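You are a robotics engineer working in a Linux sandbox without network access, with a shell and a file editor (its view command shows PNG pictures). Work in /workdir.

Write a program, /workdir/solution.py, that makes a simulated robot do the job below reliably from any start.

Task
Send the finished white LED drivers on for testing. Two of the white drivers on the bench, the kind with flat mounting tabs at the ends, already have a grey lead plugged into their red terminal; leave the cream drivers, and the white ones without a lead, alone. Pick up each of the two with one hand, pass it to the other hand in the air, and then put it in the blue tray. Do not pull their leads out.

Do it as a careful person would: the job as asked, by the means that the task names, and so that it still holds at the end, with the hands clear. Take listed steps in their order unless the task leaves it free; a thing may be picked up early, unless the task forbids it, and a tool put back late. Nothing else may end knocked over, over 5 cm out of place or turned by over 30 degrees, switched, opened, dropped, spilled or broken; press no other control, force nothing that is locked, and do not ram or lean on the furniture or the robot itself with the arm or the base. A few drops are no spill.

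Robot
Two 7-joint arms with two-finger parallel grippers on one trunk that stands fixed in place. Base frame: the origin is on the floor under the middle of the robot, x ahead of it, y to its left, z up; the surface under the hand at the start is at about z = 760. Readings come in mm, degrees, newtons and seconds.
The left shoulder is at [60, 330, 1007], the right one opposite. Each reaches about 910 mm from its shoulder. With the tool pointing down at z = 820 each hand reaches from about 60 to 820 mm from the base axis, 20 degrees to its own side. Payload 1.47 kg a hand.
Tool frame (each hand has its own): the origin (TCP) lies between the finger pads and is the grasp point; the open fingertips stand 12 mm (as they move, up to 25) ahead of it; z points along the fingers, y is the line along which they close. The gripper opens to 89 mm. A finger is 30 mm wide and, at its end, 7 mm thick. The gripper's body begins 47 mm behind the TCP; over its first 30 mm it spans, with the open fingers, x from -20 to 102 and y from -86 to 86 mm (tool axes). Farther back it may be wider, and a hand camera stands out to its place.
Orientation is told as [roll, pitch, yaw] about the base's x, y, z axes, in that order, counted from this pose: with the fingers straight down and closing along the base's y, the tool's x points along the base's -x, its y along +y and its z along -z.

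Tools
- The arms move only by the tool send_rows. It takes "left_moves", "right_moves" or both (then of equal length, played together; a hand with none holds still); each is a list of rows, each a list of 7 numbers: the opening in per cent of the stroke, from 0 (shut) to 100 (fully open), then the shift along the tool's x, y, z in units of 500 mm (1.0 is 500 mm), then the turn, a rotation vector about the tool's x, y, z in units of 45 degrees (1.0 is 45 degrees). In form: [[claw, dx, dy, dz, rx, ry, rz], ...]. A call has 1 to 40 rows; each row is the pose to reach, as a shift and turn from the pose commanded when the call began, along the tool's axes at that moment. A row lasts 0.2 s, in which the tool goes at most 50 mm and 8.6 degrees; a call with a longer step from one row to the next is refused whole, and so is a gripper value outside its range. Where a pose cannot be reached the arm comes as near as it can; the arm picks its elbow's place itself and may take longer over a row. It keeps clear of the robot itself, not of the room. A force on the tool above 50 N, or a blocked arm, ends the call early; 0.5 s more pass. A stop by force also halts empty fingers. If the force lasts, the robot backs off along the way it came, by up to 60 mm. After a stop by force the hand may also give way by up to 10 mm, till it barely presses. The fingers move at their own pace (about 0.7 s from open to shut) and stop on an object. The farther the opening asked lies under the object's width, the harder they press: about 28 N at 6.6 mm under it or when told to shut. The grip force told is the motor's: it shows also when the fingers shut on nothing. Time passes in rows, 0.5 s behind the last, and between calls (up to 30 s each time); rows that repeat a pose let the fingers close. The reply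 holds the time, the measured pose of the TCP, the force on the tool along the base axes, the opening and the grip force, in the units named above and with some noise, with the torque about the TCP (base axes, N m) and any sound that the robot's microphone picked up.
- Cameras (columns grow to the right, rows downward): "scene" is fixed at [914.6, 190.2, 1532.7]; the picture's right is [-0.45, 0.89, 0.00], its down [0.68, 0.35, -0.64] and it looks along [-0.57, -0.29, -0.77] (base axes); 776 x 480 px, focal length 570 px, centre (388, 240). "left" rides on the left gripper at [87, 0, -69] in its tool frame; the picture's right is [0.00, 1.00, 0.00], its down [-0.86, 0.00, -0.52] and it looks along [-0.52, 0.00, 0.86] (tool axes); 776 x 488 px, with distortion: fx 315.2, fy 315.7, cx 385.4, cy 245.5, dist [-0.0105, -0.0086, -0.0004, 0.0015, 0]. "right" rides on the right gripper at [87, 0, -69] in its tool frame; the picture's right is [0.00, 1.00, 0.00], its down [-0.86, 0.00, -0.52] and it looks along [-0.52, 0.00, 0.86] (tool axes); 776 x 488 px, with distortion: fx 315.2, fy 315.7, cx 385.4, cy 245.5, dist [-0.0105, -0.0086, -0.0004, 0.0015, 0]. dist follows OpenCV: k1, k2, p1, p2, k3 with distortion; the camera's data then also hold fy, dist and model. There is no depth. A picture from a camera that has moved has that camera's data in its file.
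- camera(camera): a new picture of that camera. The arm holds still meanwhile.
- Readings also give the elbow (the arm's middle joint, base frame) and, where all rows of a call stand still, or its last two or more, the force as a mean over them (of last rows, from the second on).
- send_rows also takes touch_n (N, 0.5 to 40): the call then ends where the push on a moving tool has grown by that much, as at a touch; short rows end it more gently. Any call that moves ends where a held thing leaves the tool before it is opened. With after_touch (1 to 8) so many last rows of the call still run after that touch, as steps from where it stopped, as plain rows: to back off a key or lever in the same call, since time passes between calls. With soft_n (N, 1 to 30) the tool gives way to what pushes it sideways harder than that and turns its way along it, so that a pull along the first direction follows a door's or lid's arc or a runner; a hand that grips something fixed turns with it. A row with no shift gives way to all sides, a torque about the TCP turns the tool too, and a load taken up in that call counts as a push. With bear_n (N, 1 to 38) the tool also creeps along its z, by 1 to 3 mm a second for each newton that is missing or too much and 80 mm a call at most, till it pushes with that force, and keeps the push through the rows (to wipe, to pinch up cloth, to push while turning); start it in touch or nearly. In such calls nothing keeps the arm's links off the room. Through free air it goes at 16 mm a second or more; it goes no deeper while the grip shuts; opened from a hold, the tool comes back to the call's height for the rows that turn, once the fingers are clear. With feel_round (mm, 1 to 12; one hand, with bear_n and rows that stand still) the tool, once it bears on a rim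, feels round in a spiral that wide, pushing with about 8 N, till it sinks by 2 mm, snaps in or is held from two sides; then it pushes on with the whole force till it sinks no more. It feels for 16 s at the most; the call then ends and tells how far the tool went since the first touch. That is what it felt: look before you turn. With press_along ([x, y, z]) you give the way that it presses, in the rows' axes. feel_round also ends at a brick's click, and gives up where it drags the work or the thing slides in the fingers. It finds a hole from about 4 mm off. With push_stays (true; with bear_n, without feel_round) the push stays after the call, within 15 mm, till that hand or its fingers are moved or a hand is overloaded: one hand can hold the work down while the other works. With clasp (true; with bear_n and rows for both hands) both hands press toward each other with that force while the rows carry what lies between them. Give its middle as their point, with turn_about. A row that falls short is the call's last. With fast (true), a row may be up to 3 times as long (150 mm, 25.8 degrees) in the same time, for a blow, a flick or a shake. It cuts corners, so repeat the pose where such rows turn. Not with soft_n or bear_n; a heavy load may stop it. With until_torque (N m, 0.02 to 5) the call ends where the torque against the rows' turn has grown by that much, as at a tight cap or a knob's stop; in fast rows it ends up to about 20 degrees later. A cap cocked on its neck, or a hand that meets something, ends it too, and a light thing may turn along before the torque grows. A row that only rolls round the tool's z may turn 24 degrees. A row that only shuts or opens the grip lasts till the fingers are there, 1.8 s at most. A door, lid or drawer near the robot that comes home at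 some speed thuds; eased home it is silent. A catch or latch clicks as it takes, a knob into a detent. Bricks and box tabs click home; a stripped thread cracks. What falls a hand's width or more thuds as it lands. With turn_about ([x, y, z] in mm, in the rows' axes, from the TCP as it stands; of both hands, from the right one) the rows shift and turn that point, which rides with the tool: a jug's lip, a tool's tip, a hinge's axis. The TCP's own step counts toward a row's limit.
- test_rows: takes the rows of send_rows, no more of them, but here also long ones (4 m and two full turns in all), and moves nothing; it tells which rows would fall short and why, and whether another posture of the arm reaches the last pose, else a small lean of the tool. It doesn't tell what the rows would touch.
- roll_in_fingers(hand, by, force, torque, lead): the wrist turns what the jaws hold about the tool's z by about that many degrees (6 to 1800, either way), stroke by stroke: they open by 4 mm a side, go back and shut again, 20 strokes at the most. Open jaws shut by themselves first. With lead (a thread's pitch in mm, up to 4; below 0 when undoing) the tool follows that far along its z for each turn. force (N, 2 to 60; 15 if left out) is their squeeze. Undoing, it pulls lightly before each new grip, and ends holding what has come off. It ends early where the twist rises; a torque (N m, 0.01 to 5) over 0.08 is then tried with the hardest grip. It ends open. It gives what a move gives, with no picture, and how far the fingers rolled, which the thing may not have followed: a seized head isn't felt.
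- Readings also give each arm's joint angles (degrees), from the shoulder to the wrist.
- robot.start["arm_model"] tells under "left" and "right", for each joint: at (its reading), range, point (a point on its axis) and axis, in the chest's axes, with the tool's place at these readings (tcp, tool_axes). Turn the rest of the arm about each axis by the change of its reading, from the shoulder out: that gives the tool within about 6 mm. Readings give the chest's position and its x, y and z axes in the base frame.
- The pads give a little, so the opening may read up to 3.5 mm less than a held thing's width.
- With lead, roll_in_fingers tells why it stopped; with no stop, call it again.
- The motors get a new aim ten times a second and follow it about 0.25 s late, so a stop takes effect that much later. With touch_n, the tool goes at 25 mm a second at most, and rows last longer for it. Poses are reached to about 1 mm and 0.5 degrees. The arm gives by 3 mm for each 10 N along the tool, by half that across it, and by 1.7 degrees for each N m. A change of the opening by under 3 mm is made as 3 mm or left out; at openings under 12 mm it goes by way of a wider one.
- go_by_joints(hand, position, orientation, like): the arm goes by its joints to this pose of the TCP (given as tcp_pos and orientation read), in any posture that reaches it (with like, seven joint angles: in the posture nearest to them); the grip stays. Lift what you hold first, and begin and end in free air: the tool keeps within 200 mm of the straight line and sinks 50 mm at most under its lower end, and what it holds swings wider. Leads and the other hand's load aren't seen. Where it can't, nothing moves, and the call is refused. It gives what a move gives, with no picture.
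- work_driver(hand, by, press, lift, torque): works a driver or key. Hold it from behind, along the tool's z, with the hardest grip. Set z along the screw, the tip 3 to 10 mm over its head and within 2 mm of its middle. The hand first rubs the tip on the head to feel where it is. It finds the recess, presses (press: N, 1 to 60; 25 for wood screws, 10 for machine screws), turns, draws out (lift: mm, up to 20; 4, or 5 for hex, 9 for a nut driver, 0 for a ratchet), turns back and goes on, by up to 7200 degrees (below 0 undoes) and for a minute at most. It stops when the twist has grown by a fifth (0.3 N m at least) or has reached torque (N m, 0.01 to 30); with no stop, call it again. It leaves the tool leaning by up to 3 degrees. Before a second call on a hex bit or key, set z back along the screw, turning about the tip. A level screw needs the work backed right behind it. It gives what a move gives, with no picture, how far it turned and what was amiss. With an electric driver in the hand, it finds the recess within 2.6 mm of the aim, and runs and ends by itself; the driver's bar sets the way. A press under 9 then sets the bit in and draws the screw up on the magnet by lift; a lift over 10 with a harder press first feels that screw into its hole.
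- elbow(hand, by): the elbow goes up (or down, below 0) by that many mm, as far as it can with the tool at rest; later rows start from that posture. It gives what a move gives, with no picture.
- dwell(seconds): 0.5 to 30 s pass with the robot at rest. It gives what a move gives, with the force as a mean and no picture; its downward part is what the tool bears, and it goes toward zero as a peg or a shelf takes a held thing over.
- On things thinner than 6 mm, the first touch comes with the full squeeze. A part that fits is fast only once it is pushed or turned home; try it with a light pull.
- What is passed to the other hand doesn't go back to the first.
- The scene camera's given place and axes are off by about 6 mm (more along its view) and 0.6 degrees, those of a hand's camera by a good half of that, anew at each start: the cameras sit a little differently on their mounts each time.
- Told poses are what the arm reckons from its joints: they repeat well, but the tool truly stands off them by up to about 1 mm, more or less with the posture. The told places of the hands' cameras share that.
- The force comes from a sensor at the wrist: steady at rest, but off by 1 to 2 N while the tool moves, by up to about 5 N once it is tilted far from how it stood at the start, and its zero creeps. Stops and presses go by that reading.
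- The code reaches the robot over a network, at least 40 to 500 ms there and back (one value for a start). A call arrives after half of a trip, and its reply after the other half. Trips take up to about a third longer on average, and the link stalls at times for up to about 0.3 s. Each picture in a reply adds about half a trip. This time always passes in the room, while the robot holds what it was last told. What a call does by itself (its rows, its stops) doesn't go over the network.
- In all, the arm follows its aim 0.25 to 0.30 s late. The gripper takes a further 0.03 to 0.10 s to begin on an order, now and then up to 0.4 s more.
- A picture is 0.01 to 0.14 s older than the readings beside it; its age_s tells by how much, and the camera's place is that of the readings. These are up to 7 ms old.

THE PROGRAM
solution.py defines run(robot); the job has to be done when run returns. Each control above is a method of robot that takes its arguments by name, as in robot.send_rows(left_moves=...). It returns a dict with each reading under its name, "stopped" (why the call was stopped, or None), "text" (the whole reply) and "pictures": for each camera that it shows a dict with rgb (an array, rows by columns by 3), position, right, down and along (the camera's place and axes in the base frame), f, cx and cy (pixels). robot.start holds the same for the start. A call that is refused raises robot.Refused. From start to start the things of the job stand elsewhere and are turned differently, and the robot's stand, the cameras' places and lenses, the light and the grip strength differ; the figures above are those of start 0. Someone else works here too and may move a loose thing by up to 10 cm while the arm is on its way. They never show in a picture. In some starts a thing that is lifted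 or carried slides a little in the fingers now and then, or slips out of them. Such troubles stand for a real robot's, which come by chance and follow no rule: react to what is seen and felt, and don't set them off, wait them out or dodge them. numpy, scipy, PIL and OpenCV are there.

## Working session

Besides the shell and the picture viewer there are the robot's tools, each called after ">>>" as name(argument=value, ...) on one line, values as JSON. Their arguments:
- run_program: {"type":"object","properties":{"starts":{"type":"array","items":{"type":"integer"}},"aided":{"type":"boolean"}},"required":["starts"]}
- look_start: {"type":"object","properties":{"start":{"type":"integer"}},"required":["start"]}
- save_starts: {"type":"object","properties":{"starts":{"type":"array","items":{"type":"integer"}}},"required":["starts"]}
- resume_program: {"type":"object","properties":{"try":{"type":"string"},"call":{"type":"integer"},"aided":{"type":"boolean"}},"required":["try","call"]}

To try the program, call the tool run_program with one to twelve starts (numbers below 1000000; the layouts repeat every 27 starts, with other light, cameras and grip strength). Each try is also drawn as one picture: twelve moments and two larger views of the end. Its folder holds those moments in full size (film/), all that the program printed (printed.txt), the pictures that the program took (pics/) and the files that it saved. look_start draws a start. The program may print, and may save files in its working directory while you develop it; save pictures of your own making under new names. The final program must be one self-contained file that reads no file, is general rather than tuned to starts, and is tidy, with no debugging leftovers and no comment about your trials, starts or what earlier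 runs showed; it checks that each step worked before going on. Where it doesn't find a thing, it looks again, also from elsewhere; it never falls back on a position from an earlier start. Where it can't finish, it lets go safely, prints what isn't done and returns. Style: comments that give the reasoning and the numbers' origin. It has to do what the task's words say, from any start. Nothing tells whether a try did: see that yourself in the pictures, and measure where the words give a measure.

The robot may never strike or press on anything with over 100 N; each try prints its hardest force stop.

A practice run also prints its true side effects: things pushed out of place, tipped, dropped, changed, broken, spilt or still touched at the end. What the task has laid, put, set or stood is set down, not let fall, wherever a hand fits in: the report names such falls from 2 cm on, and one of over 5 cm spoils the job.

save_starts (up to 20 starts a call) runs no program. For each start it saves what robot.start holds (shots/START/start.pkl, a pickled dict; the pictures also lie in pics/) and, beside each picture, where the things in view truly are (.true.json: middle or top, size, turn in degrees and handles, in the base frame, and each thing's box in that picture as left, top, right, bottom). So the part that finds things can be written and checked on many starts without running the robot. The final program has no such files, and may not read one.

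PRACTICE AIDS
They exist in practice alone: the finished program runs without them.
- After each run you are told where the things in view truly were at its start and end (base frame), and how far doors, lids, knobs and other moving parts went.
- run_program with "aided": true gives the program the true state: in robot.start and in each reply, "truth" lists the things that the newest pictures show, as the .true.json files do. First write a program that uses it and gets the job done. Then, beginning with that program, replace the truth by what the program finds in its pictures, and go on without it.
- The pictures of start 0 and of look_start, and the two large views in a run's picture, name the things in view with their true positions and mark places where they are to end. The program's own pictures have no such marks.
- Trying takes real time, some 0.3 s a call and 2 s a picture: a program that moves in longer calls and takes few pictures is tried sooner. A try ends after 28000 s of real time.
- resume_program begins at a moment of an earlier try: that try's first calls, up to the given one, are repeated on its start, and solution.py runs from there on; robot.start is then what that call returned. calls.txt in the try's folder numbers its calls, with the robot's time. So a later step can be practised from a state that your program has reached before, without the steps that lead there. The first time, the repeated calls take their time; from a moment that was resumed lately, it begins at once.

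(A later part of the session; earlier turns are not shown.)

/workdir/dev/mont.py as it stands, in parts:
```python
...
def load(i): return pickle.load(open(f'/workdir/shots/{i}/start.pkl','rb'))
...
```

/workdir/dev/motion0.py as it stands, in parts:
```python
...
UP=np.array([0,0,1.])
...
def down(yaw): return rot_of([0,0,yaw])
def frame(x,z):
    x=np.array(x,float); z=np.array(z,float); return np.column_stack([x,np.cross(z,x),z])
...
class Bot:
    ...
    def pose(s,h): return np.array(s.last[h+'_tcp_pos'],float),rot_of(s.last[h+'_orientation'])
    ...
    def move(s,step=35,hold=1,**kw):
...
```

```bash
cd /workdir && cat > dev/aided.py <<'E'
class Lost(Exception): pass
LOG=[]
def print(*a): open('log.txt','a').write(' '.join(str(x) for x in a)+'\n')
def run(robot):
    b=Bot(robot)
    def drv(r): return [t for t in r['truth'] if t['name']=='wired flanged led driver']
    def near(r,p): return min(drv(r),key=lambda t:np.linalg.norm(np.array(t['centre'])-p))
    def shot(tag,h):
        r=robot.camera(camera=h)
        pickle.dump(dict(r,state={k:v for k,v in b.last.items() if k!='pictures'}),open(f'{b.n:02d}_{tag}.pkl','wb')); b.n+=1
        return r
    def log(tag,h,pic=False):
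        r=shot(tag,h) if pic else b.last
        p,R=b.pose(h)
        if drv(r):
            t=near(r,p); print(b.last['time'],tag,h[0],np.round(R.T@(np.array(t['centre'])-p)).astype(int),t['centre'],t['yaw'],t['tilt'],'w',b.last[h+'_gripper_width'])
        if b.last[h+'_gripper_width']<20: raise Lost
        return r
    ds=sorted(drv(robot.camera(camera='left')),key=lambda t:t['centre'][1])
    def job(k,t):
        c=np.array(t['centre']); hd=(t['yaw']-90)%360
        b.move(left=([c[0],c[1],930],down(hd),100))
        for z in (900,815):
            r=log('above','left',True); t=near(r,c)
            if np.linalg.norm(np.array(t['centre'])-c)>3: print('MOVED',c,t)
            c=np.array(t['centre']); hd=(t['yaw']-90)%360
            X=np.array([np.cos(np.radians(hd)),np.sin(np.radians(hd)),0]); g=c+11*X; R=down(hd)
            b.move(left=([g[0],g[1],z],R,50))
        for i in range(3):
            if not b.move(left=([g[0],g[1],785],R),touch_n=3) or b.h['left'].p[2]<787: break
            b.move(left=(b.h['left'].p+[0,0,2.5],None)); b.move(left=(None,None,0),hold=2); log('shallow','left')
            g=g+9*X+5*np.cross(UP,X); b.move(left=([g[0],g[1],b.h['left'].p[2]+1],R),step=5); b.move(left=(None,None,50),hold=2)
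        log('down','left')
        b.move(left=(None,None,0),hold=2); log('shut','left',True)
        b.move(left=([g[0],g[1],860],R)); log('up','left')
        b.move(left=([g[0],g[1],980],R)); log('up','left')
        H=np.array([520,-20,980.])
        RL=frame([1,0,0],[0,-1,0]); RR=frame([1,0,0],[0,1,0])
        b.move(right=([480,-250,1000],down(-180),62)); log('wait','left')
        b.move(left=(H+[0,60,0],down(180))); log('carry','left')
        b.move(left=(H,RL),right=(H+[33,-110,0],RR,62)); log('show','left',True); r=log('show','right',True)
        t=near(r,H); c=np.array(t['centre'])
        T=np.array([H[0]+33,c[1]-15,H[2]])
        b.move(right=(T,RR),step=12); log('in','left')
        b.move(right=(T,RR,0),hold=2); log('both','right')
        b.move(left=(H,RL,60),hold=2); log('given','right')
        b.move(left=(H+[0,100,0],RL)); log('free','right',True)
        b.move(left=(H+[-30,200,30],down(180)),right=(T+[0,-100,0],down(-180))); r=log('turned','right',True)
        tray=[t for r_ in (robot.start,r) for t in r_['truth'] if t['name']=='tray wired']
        if not tray: tray=[t for t in robot.camera(camera='scene')['truth'] if t['name']=='tray wired']
        tray=tray[-1]
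        for z in (900,880,830):
            tc=np.array(tray['top']); a=tray['yaw']%180+180*k
            U=np.array([np.cos(np.radians(a)),np.sin(np.radians(a)),0]); V=np.cross(UP,U)
            R=frame(np.cross(U,-UP),-UP); P=tc-45*U+(22-8)*R[:,0]
            b.move(right=([P[0],P[1],z],R)); r=log('over','right',True)
            n=[t for t in r['truth'] if t['name']=='tray wired']
            if n and np.linalg.norm(np.array(n[0]['top'])-tc)>3: print('TRAY MOVED',tray,n[0]); tray=n[0]
        b.move(right=([P[0],P[1],802],R)); log('low','right')
        b.move(right=([P[0],P[1],780],R),touch_n=2.5); log('set','right')
        b.move(right=(None,None,52),hold=2)
        b.move(right=([P[0],P[1],900],R)); log('end','right',True)
    for k,t in enumerate(ds):
      for i in range(3):
        try: job(k,t); break
        except Lost:
            h='left' if b.last['left_gripper_width']<20 else 'right'; p=b.h[h].p.copy()
            b.move(left=(b.h['left'].p+[0,60,20],None,100),right=(b.h['right'].p+[0,-60,20],None,100))
            b.move(left=([450,150,1020],down(0)),right=([450,-200,1020],down(0)))
            ts=drv(shot('lost','left'))+drv(shot('lost','right'))+drv(shot('lost','scene'))
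            print('LOST',h,p,ts)
            other=np.array(ds[1]['centre']) if k==0 else None
            ts=[u for u in ts if other is None or np.linalg.norm(np.array(u['centre'])-other)>10]
            t=min(ts,key=lambda u:np.linalg.norm(np.array(u['centre'])-p))
            if h=='right': return
E
cat dev/motion0.py dev/aided.py > solution.py
```

```text
(no output)
```

>>> run_program(starts=[7,12,13,14], aided=true)

```text
start 7: the program ran to its end; ended at 128 s after 90 calls; force stops 0; side effects: none; picture: runs/008_start7/film.png
truly, at the start (base frame, mm): wired flanged led driver middle [555.0, 127.0, 770.0], turned -137.0 degrees; tray wired top [583.0, -298.0, 763.0], turned 116.0 degrees; wired flanged led driver middle [632.0, 222.0, 770.0], turned 147.0 degrees; flanged led driver middle [684.0, 335.0, 874.0], turned 30.0 degrees; flanged led driver middle [655.0, 302.0, 833.0], turned 27.0 degrees; flanged led driver middle [683.0, 337.0, 853.0], turned 30.0 degrees; flanged led driver middle [653.0, 305.0, 812.0], turned 28.0 degrees; flanged led driver middle [720.0, 350.0, 874.0], turned 30.0 degrees; flanged led driver middle [683.0, 336.0, 833.0], turned 30.0 degrees; flanged led driver middle [718.0, 353.0, 853.0], turned 29.0 degrees; flanged led driver middle [654.0, 303.0, 791.0], turned 28.0 degrees; flanged led driver middle [682.0, 338.0, 812.0], turned 31.0 degrees; terminal release button middle [654.0, 240.0, 775.0], slid to -0.0 (shut 0.0, open 2.0); flanged led driver middle [716.0, 356.0, 833.0], turned 29.0 degrees; lead plug middle [601.0, 238.0, 766.0], turned to 0.4 degrees (shut 0.0, open 75.0); lead cable middle [572.0, 195.0, 772.0], turned to 1.6 degrees (shut 0.0, open 75.0)
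truly, at the end (base frame, mm): wired flanged led driver middle [610.0, -336.0, 774.0], turned -64.0 degrees; tray wired top [583.0, -298.0, 763.0], turned 116.0 degrees; wired flanged led driver middle [540.0, -152.0, 770.0], turned -61.0 degrees; terminal release button middle [512.0, -157.0, 775.0], slid to -0.0 (shut 0.0, open 2.0); output lead middle [501.0, -145.0, 770.0], turned -61.0 degrees; lead cable middle [485.0, -116.0, 770.0], turned to 1.1 degrees (shut 0.0, open 75.0); lead plug middle [501.0, 51.0, 764.0], turned to -0.6 degrees (shut 0.0, open 75.0); lead plug middle [561.0, 89.0, 769.0], turned to -1.2 degrees (shut 0.0, open 75.0); lead plug middle [457.0, -72.0, 765.0], turned to 0.1 degrees (shut 0.0, open 75.0); lead cable middle [548.0, 74.0, 762.0], turned to -0.6 degrees (shut 0.0, open 75.0); lead plug middle [553.0, 64.0, 766.0], turned to -0.2 degrees (shut 0.0, open 75.0); lead plug middle [605.0, -215.0, 772.0], turned to -1.1 degrees (shut 0.0, open 75.0); lead plug middle [592.0, 144.0, 764.0], turned to 0.1 degrees (shut 0.0, open 75.0); output lead middle [586.0, 88.0, 762.0], turned -69.0 degrees; TO TEST tray middle [583.0, -298.0, 780.0], turned 116.0 degrees; lead plug middle [582.0, 55.0, 768.0], turned to -0.5 degrees (shut 0.0, open 75.0)
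truly, parts that move: terminal release button slides from 0 (shut) to 2 (open) mm: -0 at the start, -0 to -0 on the way, -0 at the end; lead plug turns from 0 (shut) to 75 (open) degrees: 0.4 at the start, 0.4 to 1.1 on the way, 1.1 at the end; lead cable turns from 0 (shut) to 75 (open) degrees: 1.6 at the start, -3.2 to 3.2 on the way, 3.2 at the end; lead plug turns from 0 (shut) to 75 (open) degrees: -1.4 at the start, -1.4 to -1.3 on the way, -1.3 at the end; lead plug turns from 0 (shut) to 75 (open) degrees: -0.9 at the start, -0.9 to 0.2 on the way, 0.1 at the end; lead cable turns from 0 (shut) to 75 (open) degrees: 1.6 at the start, 1.6 to 1.6 on the way, 1.6 at the end; lead cable turns from 0 (shut) to 75 (open) degrees: -1.2 at the start, -1.2 to -1.1 on the way, -1.1 at the end; lead cable turns from 0 (shut) to 75 (open) degrees: -0.2 at the start, -0.3 to -0.2 on the way, -0.3 at the end

start 12: the program ran to its end; ended at 64 s after 35 calls; force stops 0; side effects: none; picture: runs/008_start12/film.png
truly, at the start (base frame, mm): wired flanged led driver middle [455.0, 127.0, 770.0], turned -137.0 degrees; tray wired top [477.0, -384.0, 763.0], turned 135.0 degrees; wired flanged led driver middle [532.0, 222.0, 770.0], turned 147.0 degrees; TO TEST tray middle [477.0, -384.0, 780.0], turned 135.0 degrees; lead plug middle [462.0, 86.0, 769.0], turned to -1.4 degrees (shut 0.0, open 75.0); terminal screwdriver middle [660.0, -332.0, 768.0], turned -78.0 degrees; terminal release button middle [443.0, 153.0, 775.0], slid to -0.0 (shut 0.0, open 2.0); lead plug middle [482.0, 55.0, 768.0], turned to -0.5 degrees (shut 0.0, open 75.0); lead plug middle [453.0, 64.0, 766.0], turned to -0.2 degrees (shut 0.0, open 75.0); lead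 cable middle [448.0, 74.0, 762.0], turned to -0.6 degrees (shut 0.0, open 75.0); lead cable middle [499.0, 90.0, 765.0], turned to -0.2 degrees (shut 0.0, open 75.0); lead cable middle [511.0, 105.0, 767.0], turned to -1.2 degrees (shut 0.0, open 75.0); output lead middle [486.0, 88.0, 762.0], turned -68.0 degrees; output lead middle [452.0, 166.0, 772.0], turned -137.0 degrees; lead plug middle [499.0, 76.0, 764.0], turned to 0.0 degrees (shut 0.0, open 75.0); lead cable middle [523.0, 88.0, 768.0], turned to -1.0 degrees (shut 0.0, open 75.0)
truly, at the end (base frame, mm): wired flanged led driver middle [460.0, 271.0, 778.0], turned -170.0 degrees; tray wired top [477.0, -384.0, 763.0], turned 135.0 degrees; wired flanged led driver middle [534.0, 227.0, 770.0], turned 147.0 degrees; lead plug middle [470.0, 224.0, 889.0], turned to -0.1 degrees (shut 0.0, open 75.0); lead cable middle [471.0, 235.0, 837.0], turned to 0.4 degrees (shut 0.0, open 75.0); output lead middle [468.0, 242.0, 803.0], turned -171.0 degrees; lead plug middle [491.0, 144.0, 764.0], turned to -0.1 degrees (shut 0.0, open 75.0); lead plug middle [458.0, 96.0, 765.0], turned to 0.2 degrees (shut 0.0, open 75.0); flanged led driver middle [555.0, 302.0, 833.0], turned 27.0 degrees; lead cable middle [508.0, 114.0, 764.0], turned to -0.1 degrees (shut 0.0, open 75.0); lead cable middle [498.0, 92.0, 764.0], turned to -0.7 degrees (shut 0.0, open 75.0); output lead middle [485.0, 89.0, 762.0], turned -68.0 degrees; lead plug middle [452.0, 66.0, 766.0], turned to -1.0 degrees (shut 0.0, open 75.0); lead cable middle [448.0, 75.0, 763.0], turned to -0.3 degrees (shut 0.0, open 75.0); lead cable middle [521.0, 89.0, 768.0], turned to -1.0 degrees (shut 0.0, open 75.0); lead plug middle [532.0, 131.0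, 764.0], turned to -0.8 degrees (shut 0.0, open 75.0)
truly, parts that move: lead plug turns from 0 (shut) to 75 (open) degrees: -1.4 at the start, -1.4 to -1.3 on the way, -1.3 at the end; terminal release button slides from 0 (shut) to 2 (open) mm: -0 at the start, -0 to -0 on the way, -0 at the end; lead plug turns from 0 (shut) to 75 (open) degrees: -0.5 at the start, -0.5 to -0.5 on the way, -0.5 at the end; lead plug turns from 0 (shut) to 75 (open) degrees: -0.2 at the start, -0.2 to -0.2 on the way, -0.2 at the end; lead cable turns from 0 (shut) to 75 (open) degrees: -0.6 at the start, -0.6 to -0.6 on the way, -0.6 at the end; lead cable turns from 0 (shut) to 75 (open) degrees: -0.2 at the start, -0.3 to -0.2 on the way, -0.3 at the end; lead cable turns from 0 (shut) to 75 (open) degrees: -1.2 at the start, -1.2 to -1.1 on the way, -1.1 at the end; lead plug turns from 0 (shut) to 75 (open) degrees: 0 at the start, 0 to 0 on the way, 0 at the end

start 13: the program ran to its end; ended at 114 s after 73 calls; force stops 0; side effects: none; picture: runs/008_start13/film.png
truly, at the start (base frame, mm): wired flanged led driver middle [505.0, 127.0, 770.0], turned -137.0 degrees; tray wired top [543.0, -417.0, 763.0], turned -149.0 degrees; wired flanged led driver middle [582.0, 222.0, 770.0], turned 147.0 degrees; lead plug middle [451.0, 51.0, 764.0], turned to -0.7 degrees (shut 0.0, open 75.0); lead plug middle [503.0, 64.0, 766.0], turned to -0.2 degrees (shut 0.0, open 75.0); lead plug middle [512.0, 86.0, 769.0], turned to -1.4 degrees (shut 0.0, open 75.0); lead cable middle [498.0, 74.0, 762.0], turned to -0.6 degrees (shut 0.0, open 75.0); lead plug middle [532.0, 55.0, 768.0], turned to -0.5 degrees (shut 0.0, open 75.0); terminal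 release button middle [493.0, 153.0, 775.0], slid to -0.0 (shut 0.0, open 2.0); output lead middle [536.0, 88.0, 762.0], turned -68.0 degrees; lead plug middle [549.0, 76.0, 764.0], turned to 0.0 degrees (shut 0.0, open 75.0); lead cable middle [549.0, 90.0, 765.0], turned to -0.2 degrees (shut 0.0, open 75.0); output lead middle [502.0, 166.0, 772.0], turned -137.0 degrees; lead cable middle [561.0, 105.0, 767.0], turned to -1.2 degrees (shut 0.0, open 75.0); lead cable middle [573.0, 88.0, 768.0], turned to -1.0 degrees (shut 0.0, open 75.0); lead plug middle [542.0, 144.0, 764.0], turned to -0.9 degrees (shut 0.0, open 75.0)
truly, at the end (base frame, mm): wired flanged led driver middle [509.0, -449.0, 774.0], turned -149.0 degrees; tray wired top [543.0, -417.0, 763.0], turned -149.0 degrees; wired flanged led driver middle [577.0, -390.0, 774.0], turned 31.0 degrees; lead cable middle [578.0, -451.0, 771.0], turned to -3.4 degrees (shut 0.0, open 75.0); lead plug middle [629.0, -434.0, 772.0], turned to -1.2 degrees (shut 0.0, open 75.0); output lead middle [541.0, -376.0, 775.0], turned 31.0 degrees; terminal release button middle [556.0, -371.0, 770.0], slid to -0.0 (shut 0.0, open 2.0); TO TEST tray middle [543.0, -417.0, 780.0], turned -149.0 degrees; output lead middle [546.0, -462.0, 773.0], turned -149.0 degrees; lead cable middle [512.0, -394.0, 774.0], turned to -3.2 degrees (shut 0.0, open 75.0); lead plug middle [466.0, -419.0, 773.0], turned to -1.2 degrees (shut 0.0, open 75.0); terminal screwdriver middle [710.0, -332.0, 768.0], turned -78.0 degrees; flanged led driver middle [605.0, 302.0, 833.0], turned 27.0 degrees; flanged led driver middle [634.0, 335.0, 874.0], turned 30.0 degrees; lead plug middle [542.0, 144.0, 764.0], turned to 0.1 degrees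 (shut 0.0, open 75.0); lead plug middle [508.0, 96.0, 766.0], turned to -1.0 degrees (shut 0.0, open 75.0)
truly, parts that move: lead plug turns from 0 (shut) to 75 (open) degrees: -0.7 at the start, -0.7 to -0.6 on the way, -0.6 at the end; lead plug turns from 0 (shut) to 75 (open) degrees: -0.2 at the start, -0.2 to -0.2 on the way, -0.2 at the end; lead plug turns from 0 (shut) to 75 (open) degrees: -1.4 at the start, -1.4 to -1.3 on the way, -1.3 at the end; lead cable turns from 0 (shut) to 75 (open) degrees: -0.6 at the start, -0.6 to -0.6 on the way, -0.6 at the end; lead plug turns from 0 (shut) to 75 (open) degrees: -0.5 at the start, -0.5 to -0.5 on the way, -0.5 at the end; terminal release button slides from 0 (shut) to 2 (open) mm: -0 at the start, -0 to -0 on the way, -0 at the end; lead plug turns from 0 (shut) to 75 (open) degrees: 0 at the start, 0 to 0 on the way, 0 at the end; lead cable turns from 0 (shut) to 75 (open) degrees: -0.2 at the start, -0.3 to -0.2 on the way, -0.3 at the end

start 14: the program ran to its end; ended at 123 s after 73 calls; force stops 0; side effects: none; picture: runs/008_start14/film.png
truly, at the start (base frame, mm): wired flanged led driver middle [505.0, 77.0, 770.0], turned -137.0 degrees; tray wired top [508.0, -193.0, 763.0], turned 151.0 degrees; wired flanged led driver middle [582.0, 172.0, 770.0], turned 147.0 degrees; TO TEST tray middle [508.0, -193.0, 780.0], turned 151.0 degrees; terminal release button middle [493.0, 103.0, 775.0], slid to -0.0 (shut 0.0, open 2.0); output lead middle [502.0, 116.0, 772.0], turned -137.0 degrees; lead cable middle [522.0, 145.0, 772.0], turned to 1.6 degrees (shut 0.0, open 75.0); lead plug middle [542.0, 94.0, 764.0], turned to -0.9 degrees (shut 0.0, open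 75.0); lead plug middle [512.0, 36.0, 769.0], turned to -1.4 degrees (shut 0.0, open 75.0); flanged led driver middle [605.0, 252.0, 833.0], turned 27.0 degrees; lead plug middle [551.0, 188.0, 766.0], turned to 0.4 degrees (shut 0.0, open 75.0); lead cable middle [498.0, 24.0, 762.0], turned to -0.6 degrees (shut 0.0, open 75.0); lead plug middle [503.0, 14.0, 766.0], turned to -0.2 degrees (shut 0.0, open 75.0); lead plug middle [451.0, 1.0, 764.0], turned to -0.7 degrees (shut 0.0, open 75.0); output lead middle [536.0, 38.0, 762.0], turned -68.0 degrees; lead cable middle [561.0, 55.0, 767.0], turned to -1.2 degrees (shut 0.0, open 75.0)
truly, at the end (base frame, mm): wired flanged led driver middle [551.0, -212.0, 774.0], turned -27.0 degrees; tray wired top [508.0, -193.0, 763.0], turned 151.0 degrees; wired flanged led driver middle [463.0, -176.0, 774.0], turned 152.0 degrees; lead plug middle [475.0, -118.0, 771.0], turned to -1.6 degrees (shut 0.0, open 75.0); lead cable middle [516.0, -152.0, 771.0], turned to -3.4 degrees (shut 0.0, open 75.0); output lead middle [470.0, -214.0, 775.0], turned 152.0 degrees; terminal release button middle [458.0, -204.0, 770.0], slid to -0.0 (shut 0.0, open 2.0); TO TEST tray middle [508.0, -193.0, 780.0], turned 151.0 degrees; output lead middle [543.0, -174.0, 773.0], turned -27.0 degrees; lead cable middle [500.0, -230.0, 774.0], turned to -2.6 degrees (shut 0.0, open 75.0); terminal release button middle [555.0, -184.0, 770.0], slid to -0.0 (shut 0.0, open 2.0); lead plug middle [546.0, -257.0, 774.0], turned to -0.9 degrees (shut 0.0, open 75.0); lead plug middle [596.0, -60.0, 765.0], turned to -0.8 degrees (shut 0.0, open 75.0); lead plug middle [451.0, 1.0, 764.0], turned to -0.6 degrees (shut 0.0, open 75.0); lead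 plug middle [532.0, 5.0, 768.0], turned to -0.5 degrees (shut 0.0, open 75.0); lead plug middle [503.0, 14.0, 766.0], turned to -0.3 degrees (shut 0.0, open 75.0)
truly, parts that move: terminal release button slides from 0 (shut) to 2 (open) mm: -0 at the start, -0 to -0 on the way, -0 at the end; lead cable turns from 0 (shut) to 75 (open) degrees: 1.6 at the start, 1.6 to 1.6 on the way, 1.6 at the end; lead plug turns from 0 (shut) to 75 (open) degrees: -0.9 at the start, -0.9 to -0.9 on the way, -0.9 at the end; lead plug turns from 0 (shut) to 75 (open) degrees: -1.4 at the start, -1.4 to -1.2 on the way, -1.2 at the end; lead plug turns from 0 (shut) to 75 (open) degrees: 0.4 at the start, 0.4 to 0.4 on the way, 0.4 at the end; lead cable turns from 0 (shut) to 75 (open) degrees: -0.6 at the start, -0.6 to -0.6 on the way, -0.6 at the end; lead plug turns from 0 (shut) to 75 (open) degrees: -0.2 at the start, -0.3 to -0.2 on the way, -0.3 at the end; lead plug turns from 0 (shut) to 75 (open) degrees: -0.7 at the start, -0.7 to -0.6 on the way, -0.6 at the end
```

```bash
cd /workdir && for k in 7 12; do echo == $k; grep -E "LOST|STOP.*left the|shut|shallow|MOVED| up | carry | show l|given|turned" runs/008_start$k/log.txt | sed -E "s/'name': 'wired flanged led driver', //g; s/'size': \[37.0, 21.0, 80.0\], //g; s/\.0([],])/\1/g" | cut -c1-190; done; grep -c MOVED runs/008*/log.txt; python3 - <<'E'
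import cv2,numpy as np,glob,pickle
ims=[]
for k in (7,12):
    for f in sorted(glob.glob(f'runs/008_start{k}/*lost.pkl'))[:2]:
        r=pickle.load(open(f,'rb')); ims.append(list(r['pictures'].values())[0]['rgb'][:,:,::-1])
cv2.imwrite('dev/t.jpg',np.hstack([ims[1],ims[2]]),[1,90])
E
```

```text
== 7
11.6 shallow l [10 -1 23] [555, 128, 770] -137.0 90 w 35.7
16.9 shut l [10  0 16] [545, 131, 770] -137.0 90 w 35.7
18.4 up l [10  0 16] [545, 131, 844] -137.0 90 w 35.7
20.0 up l [10  0 15] [545, 131, 965] -137.0 90 w 35.7
28.3 carry l [10  0 15] [530, 40, 965] -90.0 90 w 35.7
31.6 show l [10  0 16] [531, -36, 980] -96.0 90 w 35.7
36.9 given r [-22   0  15] [531, -36, 980] -96.0 90 w 36.3
41.6 turned r [-22   0  16] [531, -151, 964] 90.0 90 w 36.3
64.8 shut l [12 -1 16] [632, 222, 770] 147.0 90 w 35.7
66.3 up l [12  0 15] [631, 222, 845] 147.0 90 w 35.7
67.9 up l [12  0 16] [631, 222, 965] 147.0 90 w 35.7
77.1 carry l [13  0 19] [534, 40, 961] -90.0 87 w 35.7
  STOP 79.5 stopped in row 10 (left hand): the held thing left the tool; the commanded pose is now the measured one
79.5 show l [  20 -146  209] [540, -152, 770] -61.0 90 w 0.0
LOST left [519.9  -6.5 979.4] [{'centre': [610, -336, 774], 'yaw': -64, 'tilt': 90, 'foot_top_z': [764, 785]}, {'centre': [540, -152, 770], 'yaw': -61, 'tilt': 90, 'foot_top_z': [760, 781]},
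99.5 shut l [  6   0 139] [540, -152, 770] -61.0 90 w 0.0
LOST left [ 534.8 -154.9  909.1] [{'centre': [610, -336, 774], 'yaw': -64, 'tilt': 90, 'foot_top_z': [764, 785]}, {'centre': [540, -152, 770], 'yaw': -61, 'tilt': 90, 'foot_top_z': [760, 781
119.8 shut l [  7   0 134] [540, -152, 770] -61.0 90 w 0.0
LOST left [ 534.7 -155.1  904.2] [{'centre': [610, -336, 774], 'yaw': -64, 'tilt': 90, 'foot_top_z': [764, 785]}, {'centre': [540, -152, 770], 'yaw': -61, 'tilt': 90, 'foot_top_z': [760, 781
== 12
15.8 shallow l [11  0 23] [455, 127, 770] -137.0 90 w 35.7
22.5 shut l [10  0 16] [445, 131, 770] -137.0 90 w 35.7
25.0 up l [11  0 15] [445, 131, 845] -137.0 90 w 35.7
26.9 up l [10  0 15] [446, 131, 965] -137.0 90 w 35.7
36.5 carry l [11  0 15] [532, 41, 964] -90.0 90 w 35.7
40.0 show l [10  0 16] [532, -36, 980] -32.0 90 w 35.7
47.6 given r [-22   0  16] [532, -35, 980] 86.0 90 w 36.4
  STOP 52.5 stopped in row 8 (right hand): the held thing left the tool; the commanded pose is now the measured one
52.5 turned r [ -20 -183  359] [534, 227, 770] 147.0 90 w 0.0
LOST right [ 553.1 -116.9  980. ] [{'centre': [460, 271, 778], 'yaw': -170, 'tilt': 90, 'foot_top_z': [759, 797]}, {'centre': [534, 227, 770], 'yaw': 147, 'tilt': 90, 'foot_top_z': [760, 781
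runs/008_start12/log.txt:0
runs/008_start13/log.txt:0
runs/008_start14/log.txt:0
runs/008_start7/log.txt:0
```

View /workdir/dev/t.jpg

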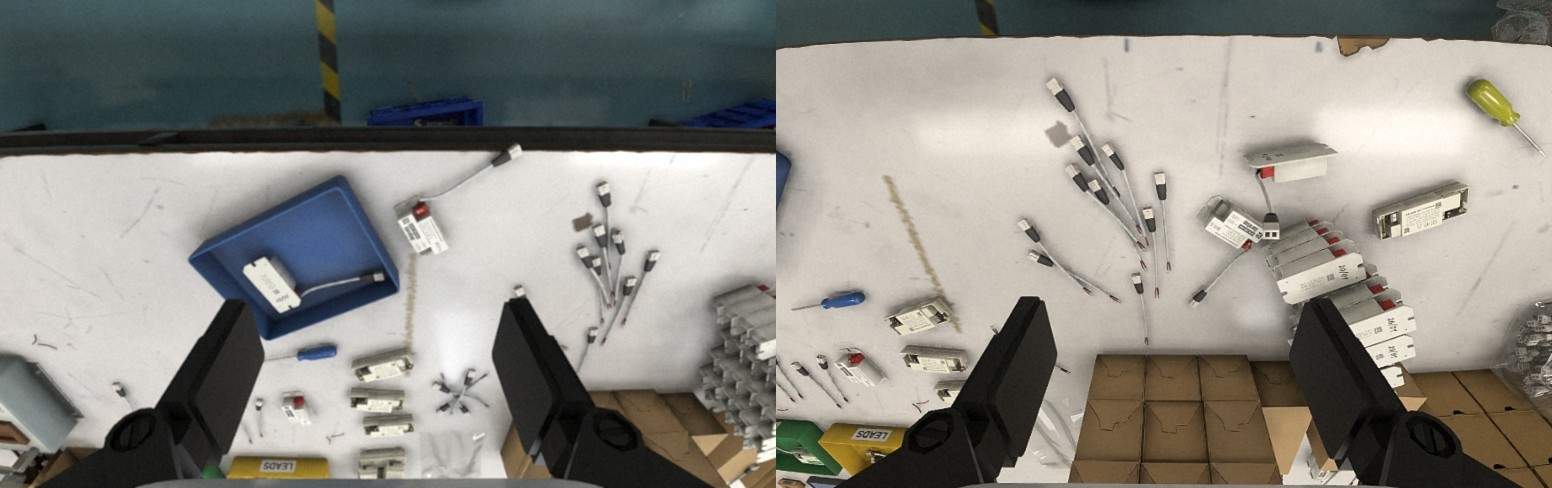

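```bash
cd /workdir
sed -i 's/(None,None,0)/(None,None,SQ)/g; s/(T,RR,0)/(T,RR,SQ)/; s/^LOG=\[\]/SQ=35/; s/_gripper_width.\]<20/_gripper_width'"'"']<33/g' dev/aided.py; grep -n "SQ\|<33" dev/aided.py | cut -c1-100; cat dev/motion0.py dev/aided.py > solution.py
```

```text
2:SQ=35
17:        if b.last[h+'_gripper_width']<33: raise Lost
31:            b.move(left=(b.h['left'].p+[0,0,2.5],None)); b.move(left=(None,None,SQ),hold=2); log(
34:        b.move(left=(None,None,SQ),hold=2); log('shut','left',True)
45:        b.move(right=(T,RR,SQ),hold=2); log('both','right')
67:            h='left' if b.last['left_gripper_width']<33 else 'right'; p=b.h[h].p.copy()
```

>>> run_program(starts=[7,12], aided=true)

```text
start 7: the program ran to its end; ended at 125 s after 90 calls; force stops 0; side effects: none; picture: runs/009_start7/film.png
truly, at the start (base frame, mm): wired flanged led driver middle [555.0, 127.0, 770.0], turned -137.0 degrees; tray wired top [583.0, -298.0, 763.0], turned 116.0 degrees; wired flanged led driver middle [632.0, 222.0, 770.0], turned 147.0 degrees; flanged led driver middle [684.0, 335.0, 874.0], turned 30.0 degrees; flanged led driver middle [655.0, 302.0, 833.0], turned 27.0 degrees; flanged led driver middle [683.0, 337.0, 853.0], turned 30.0 degrees; flanged led driver middle [653.0, 305.0, 812.0], turned 28.0 degrees; flanged led driver middle [720.0, 350.0, 874.0], turned 30.0 degrees; flanged led driver middle [683.0, 336.0, 833.0], turned 30.0 degrees; flanged led driver middle [718.0, 353.0, 853.0], turned 29.0 degrees; flanged led driver middle [654.0, 303.0, 791.0], turned 28.0 degrees; flanged led driver middle [682.0, 338.0, 812.0], turned 31.0 degrees; terminal release button middle [654.0, 240.0, 775.0], slid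 to -0.0 (shut 0.0, open 2.0); flanged led driver middle [716.0, 356.0, 833.0], turned 29.0 degrees; lead plug middle [601.0, 238.0, 766.0], turned to 0.4 degrees (shut 0.0, open 75.0); lead cable middle [572.0, 195.0, 772.0], turned to 1.6 degrees (shut 0.0, open 75.0)
truly, at the end (base frame, mm): wired flanged led driver middle [611.0, -335.0, 774.0], turned -63.0 degrees; tray wired top [583.0, -298.0, 763.0], turned 116.0 degrees; wired flanged led driver middle [557.0, -261.0, 774.0], turned 116.0 degrees; lead plug middle [605.0, -215.0, 772.0], turned to -1.5 degrees (shut 0.0, open 75.0); lead cable middle [618.0, -266.0, 771.0], turned to -3.0 degrees (shut 0.0, open 75.0); terminal release button middle [537.0, -281.0, 770.0], slid to -0.0 (shut 0.0, open 2.0); output lead middle [541.0, -296.0, 775.0], turned 116.0 degrees; TO TEST tray middle [583.0, -298.0, 780.0], turned 116.0 degrees; output lead middle [627.0, -299.0, 773.0], turned -63.0 degrees; lead cable middle [556.0, -326.0, 774.0], turned to -3.1 degrees (shut 0.0, open 75.0); lead plug middle [577.0, -375.0, 774.0], turned to -1.1 degrees (shut 0.0, open 75.0); terminal screwdriver middle [760.0, -332.0, 768.0], turned -78.0 degrees; led driver middle [780.0, -200.0, 770.0], turned 20.0 degrees; lead plug middle [562.0, 86.0, 769.0], turned to -1.3 degrees (shut 0.0, open 75.0); lead plug middle [592.0, 144.0, 764.0], turned to 0.1 degrees (shut 0.0, open 75.0); flanged led driver middle [655.0, 302.0, 833.0], turned 27.0 degrees
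truly, parts that move: terminal release button slides from 0 (shut) to 2 (open) mm: -0 at the start, -0 to -0 on the way, -0 at the end; lead plug turns from 0 (shut) to 75 (open) degrees: 0.4 at the start, 0.4 to 1.2 on the way, 1.2 at the end; lead cable turns from 0 (shut) to 75 (open) degrees: 1.6 at the start, -3.5 to 3.2 on the way, 3.2 at the end; lead plug turns from 0 (shut) to 75 (open) degrees: -1.4 at the start, -1.4 to -1.3 on the way, -1.3 at the end; lead plug turns from 0 (shut) to 75 (open) degrees: -0.9 at the start, -0.9 to 0.1 on the way, 0.1 at the end; lead cable turns from 0 (shut) to 75 (open) degrees: 1.6 at the start, 1.6 to 1.6 on the way, 1.6 at the end; lead cable turns from 0 (shut) to 75 (open) degrees: -1.2 at the start, -1.2 to -1.2 on the way, -1.2 at the end; lead cable turns from 0 (shut) to 75 (open) degrees: -0.2 at the start, -0.3 to -0.2 on the way, -0.3 at the end

start 12: the program ran to its end; ended at 68 s after 37 calls; force stops 0; side effects: none; picture: runs/009_start12/film.png
truly, at the start (base frame, mm): wired flanged led driver middle [455.0, 127.0, 770.0], turned -137.0 degrees; tray wired top [477.0, -384.0, 763.0], turned 135.0 degrees; wired flanged led driver middle [532.0, 222.0, 770.0], turned 147.0 degrees; TO TEST tray middle [477.0, -384.0, 780.0], turned 135.0 degrees; lead plug middle [462.0, 86.0, 769.0], turned to -1.4 degrees (shut 0.0, open 75.0); terminal screwdriver middle [660.0, -332.0, 768.0], turned -78.0 degrees; terminal release button middle [443.0, 153.0, 775.0], slid to -0.0 (shut 0.0, open 2.0); lead plug middle [482.0, 55.0, 768.0], turned to -0.5 degrees (shut 0.0, open 75.0); lead plug middle [453.0, 64.0, 766.0], turned to -0.2 degrees (shut 0.0, open 75.0); lead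 cable middle [448.0, 74.0, 762.0], turned to -0.6 degrees (shut 0.0, open 75.0); lead cable middle [499.0, 90.0, 765.0], turned to -0.2 degrees (shut 0.0, open 75.0); lead cable middle [511.0, 105.0, 767.0], turned to -1.2 degrees (shut 0.0, open 75.0); output lead middle [486.0, 88.0, 762.0], turned -68.0 degrees; output lead middle [452.0, 166.0, 772.0], turned -137.0 degrees; lead plug middle [499.0, 76.0, 764.0], turned to 0.0 degrees (shut 0.0, open 75.0); lead cable middle [523.0, 88.0, 768.0], turned to -1.0 degrees (shut 0.0, open 75.0)
truly, at the end (base frame, mm): wired flanged led driver middle [553.0, -226.0, 775.0], turned 67.0 degrees; tray wired top [477.0, -384.0, 763.0], turned 135.0 degrees; wired flanged led driver middle [532.0, 222.0, 770.0], turned 147.0 degrees; lead plug middle [468.0, -302.0, 814.0], turned to 0.8 degrees (shut 0.0, open 75.0); lead cable middle [497.0, -264.0, 790.0], turned to 5.5 degrees (shut 0.0, open 75.0); output lead middle [516.0, -237.0, 780.0], turned 67.0 degrees; lead plug middle [492.0, 144.0, 764.0], turned to 0.1 degrees (shut 0.0, open 75.0); lead plug middle [458.0, 96.0, 766.0], turned to -1.0 degrees (shut 0.0, open 75.0); flanged led driver middle [555.0, 302.0, 833.0], turned 27.0 degrees; lead cable middle [508.0, 114.0, 765.0], turned to -0.8 degrees (shut 0.0, open 75.0); lead cable middle [499.0, 90.0, 765.0], turned to -0.3 degrees (shut 0.0, open 75.0); output lead middle [486.0, 88.0, 762.0], turned -68.0 degrees; lead plug middle [453.0, 64.0, 766.0], turned to -0.2 degrees (shut 0.0, open 75.0); lead cable middle [448.0, 74.0, 762.0], turned to -0.6 degrees (shut 0.0, open 75.0); lead plug middle [532.0, 131.0, 764.0], turned to -0.9 degrees (shut 0.0, open 75.0); lead cable middle [523.0, 88.0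, 768.0], turned to -1.0 degrees (shut 0.0, open 75.0)
truly, parts that move: lead plug turns from 0 (shut) to 75 (open) degrees: -1.4 at the start, -1.4 to -1.4 on the way, -1.4 at the end; terminal release button slides from 0 (shut) to 2 (open) mm: -0 at the start, -0 to -0 on the way, -0 at the end; lead plug turns from 0 (shut) to 75 (open) degrees: -0.5 at the start, -0.5 to -0.5 on the way, -0.5 at the end; lead plug turns from 0 (shut) to 75 (open) degrees: -0.2 at the start, -0.2 to -0.2 on the way, -0.2 at the end; lead cable turns from 0 (shut) to 75 (open) degrees: -0.6 at the start, -0.6 to -0.6 on the way, -0.6 at the end; lead cable turns from 0 (shut) to 75 (open) degrees: -0.2 at the start, -0.3 to -0.2 on the way, -0.3 at the end; lead cable turns from 0 (shut) to 75 (open) degrees: -1.2 at the start, -1.2 to -1.2 on the way, -1.2 at the end; lead plug turns from 0 (shut) to 75 (open) degrees: 0 at the start, 0 to 0 on the way, 0 at the end
```

```bash
cd /workdir; ls; ls dev runs; cat dev/motion0.py
```

```text
dev
pics
runs
shots
solution.py
start0
dev:
aided.py
base.py
geo.py
m_left_0.jpg
m_left_12.jpg
m_left_18.jpg
m_left_24.jpg
m_left_6.jpg
m_right_0.jpg
m_right_12.jpg
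m_right_18.jpg
m_right_24.jpg
m_right_6.jpg
m_scene_0.jpg
m_scene_12.jpg
m_scene_18.jpg
m_scene_24.jpg
m_scene_6.jpg
mont.py
motion0.py
t.jpg

runs:
003_start0
004_start0
005_start0
006_start0
007_start1
007_start10
007_start11
007_start12
007_start2
007_start3
007_start4
007_start5
007_start6
007_start7
007_start8
007_start9
008_start12
008_start13
008_start14
008_start7
009_start12
009_start7
import numpy as np, cv2, pickle
from scipy.spatial.transform import Rotation as Rot
DOWN=np.diag([-1.,1.,-1.])
UP=np.array([0,0,1.])
def rot_of(o): return Rot.from_euler('xyz',o,degrees=True).as_matrix()@DOWN
def down(yaw): return rot_of([0,0,yaw])
def frame(x,z):
    x=np.array(x,float); z=np.array(z,float); return np.column_stack([x,np.cross(z,x),z])
def angle(A,B): return np.degrees(Rot.from_matrix(A.T@B).magnitude())
def split(R):
    z=R[:,2]; ax=np.cross(-UP,z); s=np.linalg.norm(ax)
    lean=ax/max(s,1e-9)*np.arctan2(s,-z[2])
    F=Rot.from_rotvec(-lean).as_matrix()@R
    return np.degrees(np.arctan2(-F[1,0],-F[0,0])),lean
class Hand:
    def __init__(s,name): s.name=name; s.side=1 if name=='left' else -1; s.grip=100
    def twist(s,p,yaw): return s.side*yaw+np.degrees(np.arctan2(330-s.side*p[1],p[0]-60))-181
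class Bot:
    def __init__(s,robot):
        s.r=robot; s.last=robot.start; s.h={n:Hand(n) for n in('left','right')}; s.n=0; s.verbose=0
        for h in s.h.values(): h.p,h.R=s.pose(h.name)
    def pose(s,h): return np.array(s.last[h+'_tcp_pos'],float),rot_of(s.last[h+'_orientation'])
    def path(s,h,p,R):
        y0,l0=split(h.R); y1,l1=split(R); j7=s.last[h.name+'_joint angles'][6]
        y0+=h.side*360*round((j7-h.twist(h.p,y0))/360)
        if angle(h.R,R)<15: y1+=360*round((y0-y1)/360)
        else: y1-=h.side*360*round(h.twist(p,y1)/360)
        p0=h.p.copy()
        return (lambda t:(p0+(p-p0)*t,Rot.from_rotvec(l0+(l1-l0)*t).as_matrix()@down(y0+(y1-y0)*t))), np.linalg.norm(p-p0), np.hypot(y1-y0,np.degrees(np.linalg.norm(l1-l0)))
    def move(s,step=35,hold=1,**kw):
        t={h:kw.pop(h) for h in ('left','right') if h in kw}; n=1; fs={}
        for k,(p,R,*g) in t.items():
            h=s.h[k]; fs[k],d,a=s.path(h,np.array(h.p if p is None else p,float),h.R if R is None else R); n=max(n,int(np.ceil(d/step)),int(np.ceil(a/7.5)))
            if g: h.grip=g[0]
        ts=list(np.arange(1,n+1)/n)+[1]*hold
        while ts:
            part,ts=ts[:22],ts[22:]
            a={}
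            for k,f in fs.items():
                h=s.h[k]; a[k+'_moves']=[[h.grip]+list(h.R.T@(f(u)[0]-h.p)/500)+list(Rot.from_matrix(h.R.T@f(u)[1]).as_rotvec(degrees=True)/45) for u in part]
            s.last=s.r.send_rows(**a,**kw)
            for k,f in fs.items():
                h=s.h[k]; h.p,h.R=f(part[-1]); p,R=s.pose(k); e=p-h.p; ea=angle(R,h.R)
                if s.verbose or np.linalg.norm(e)>2.5 or ea>1.5: print('  mv',k,np.round(e,1),round(ea,1),s.last[k+'_joint angles'])
                if s.last['stopped'] or np.linalg.norm(e)>5 or ea>2: h.p,h.R=p,R
            if s.last['stopped']: print('  STOP',s.last['time'],s.last['stopped'][:110]); break
        return s.last['stopped']
```

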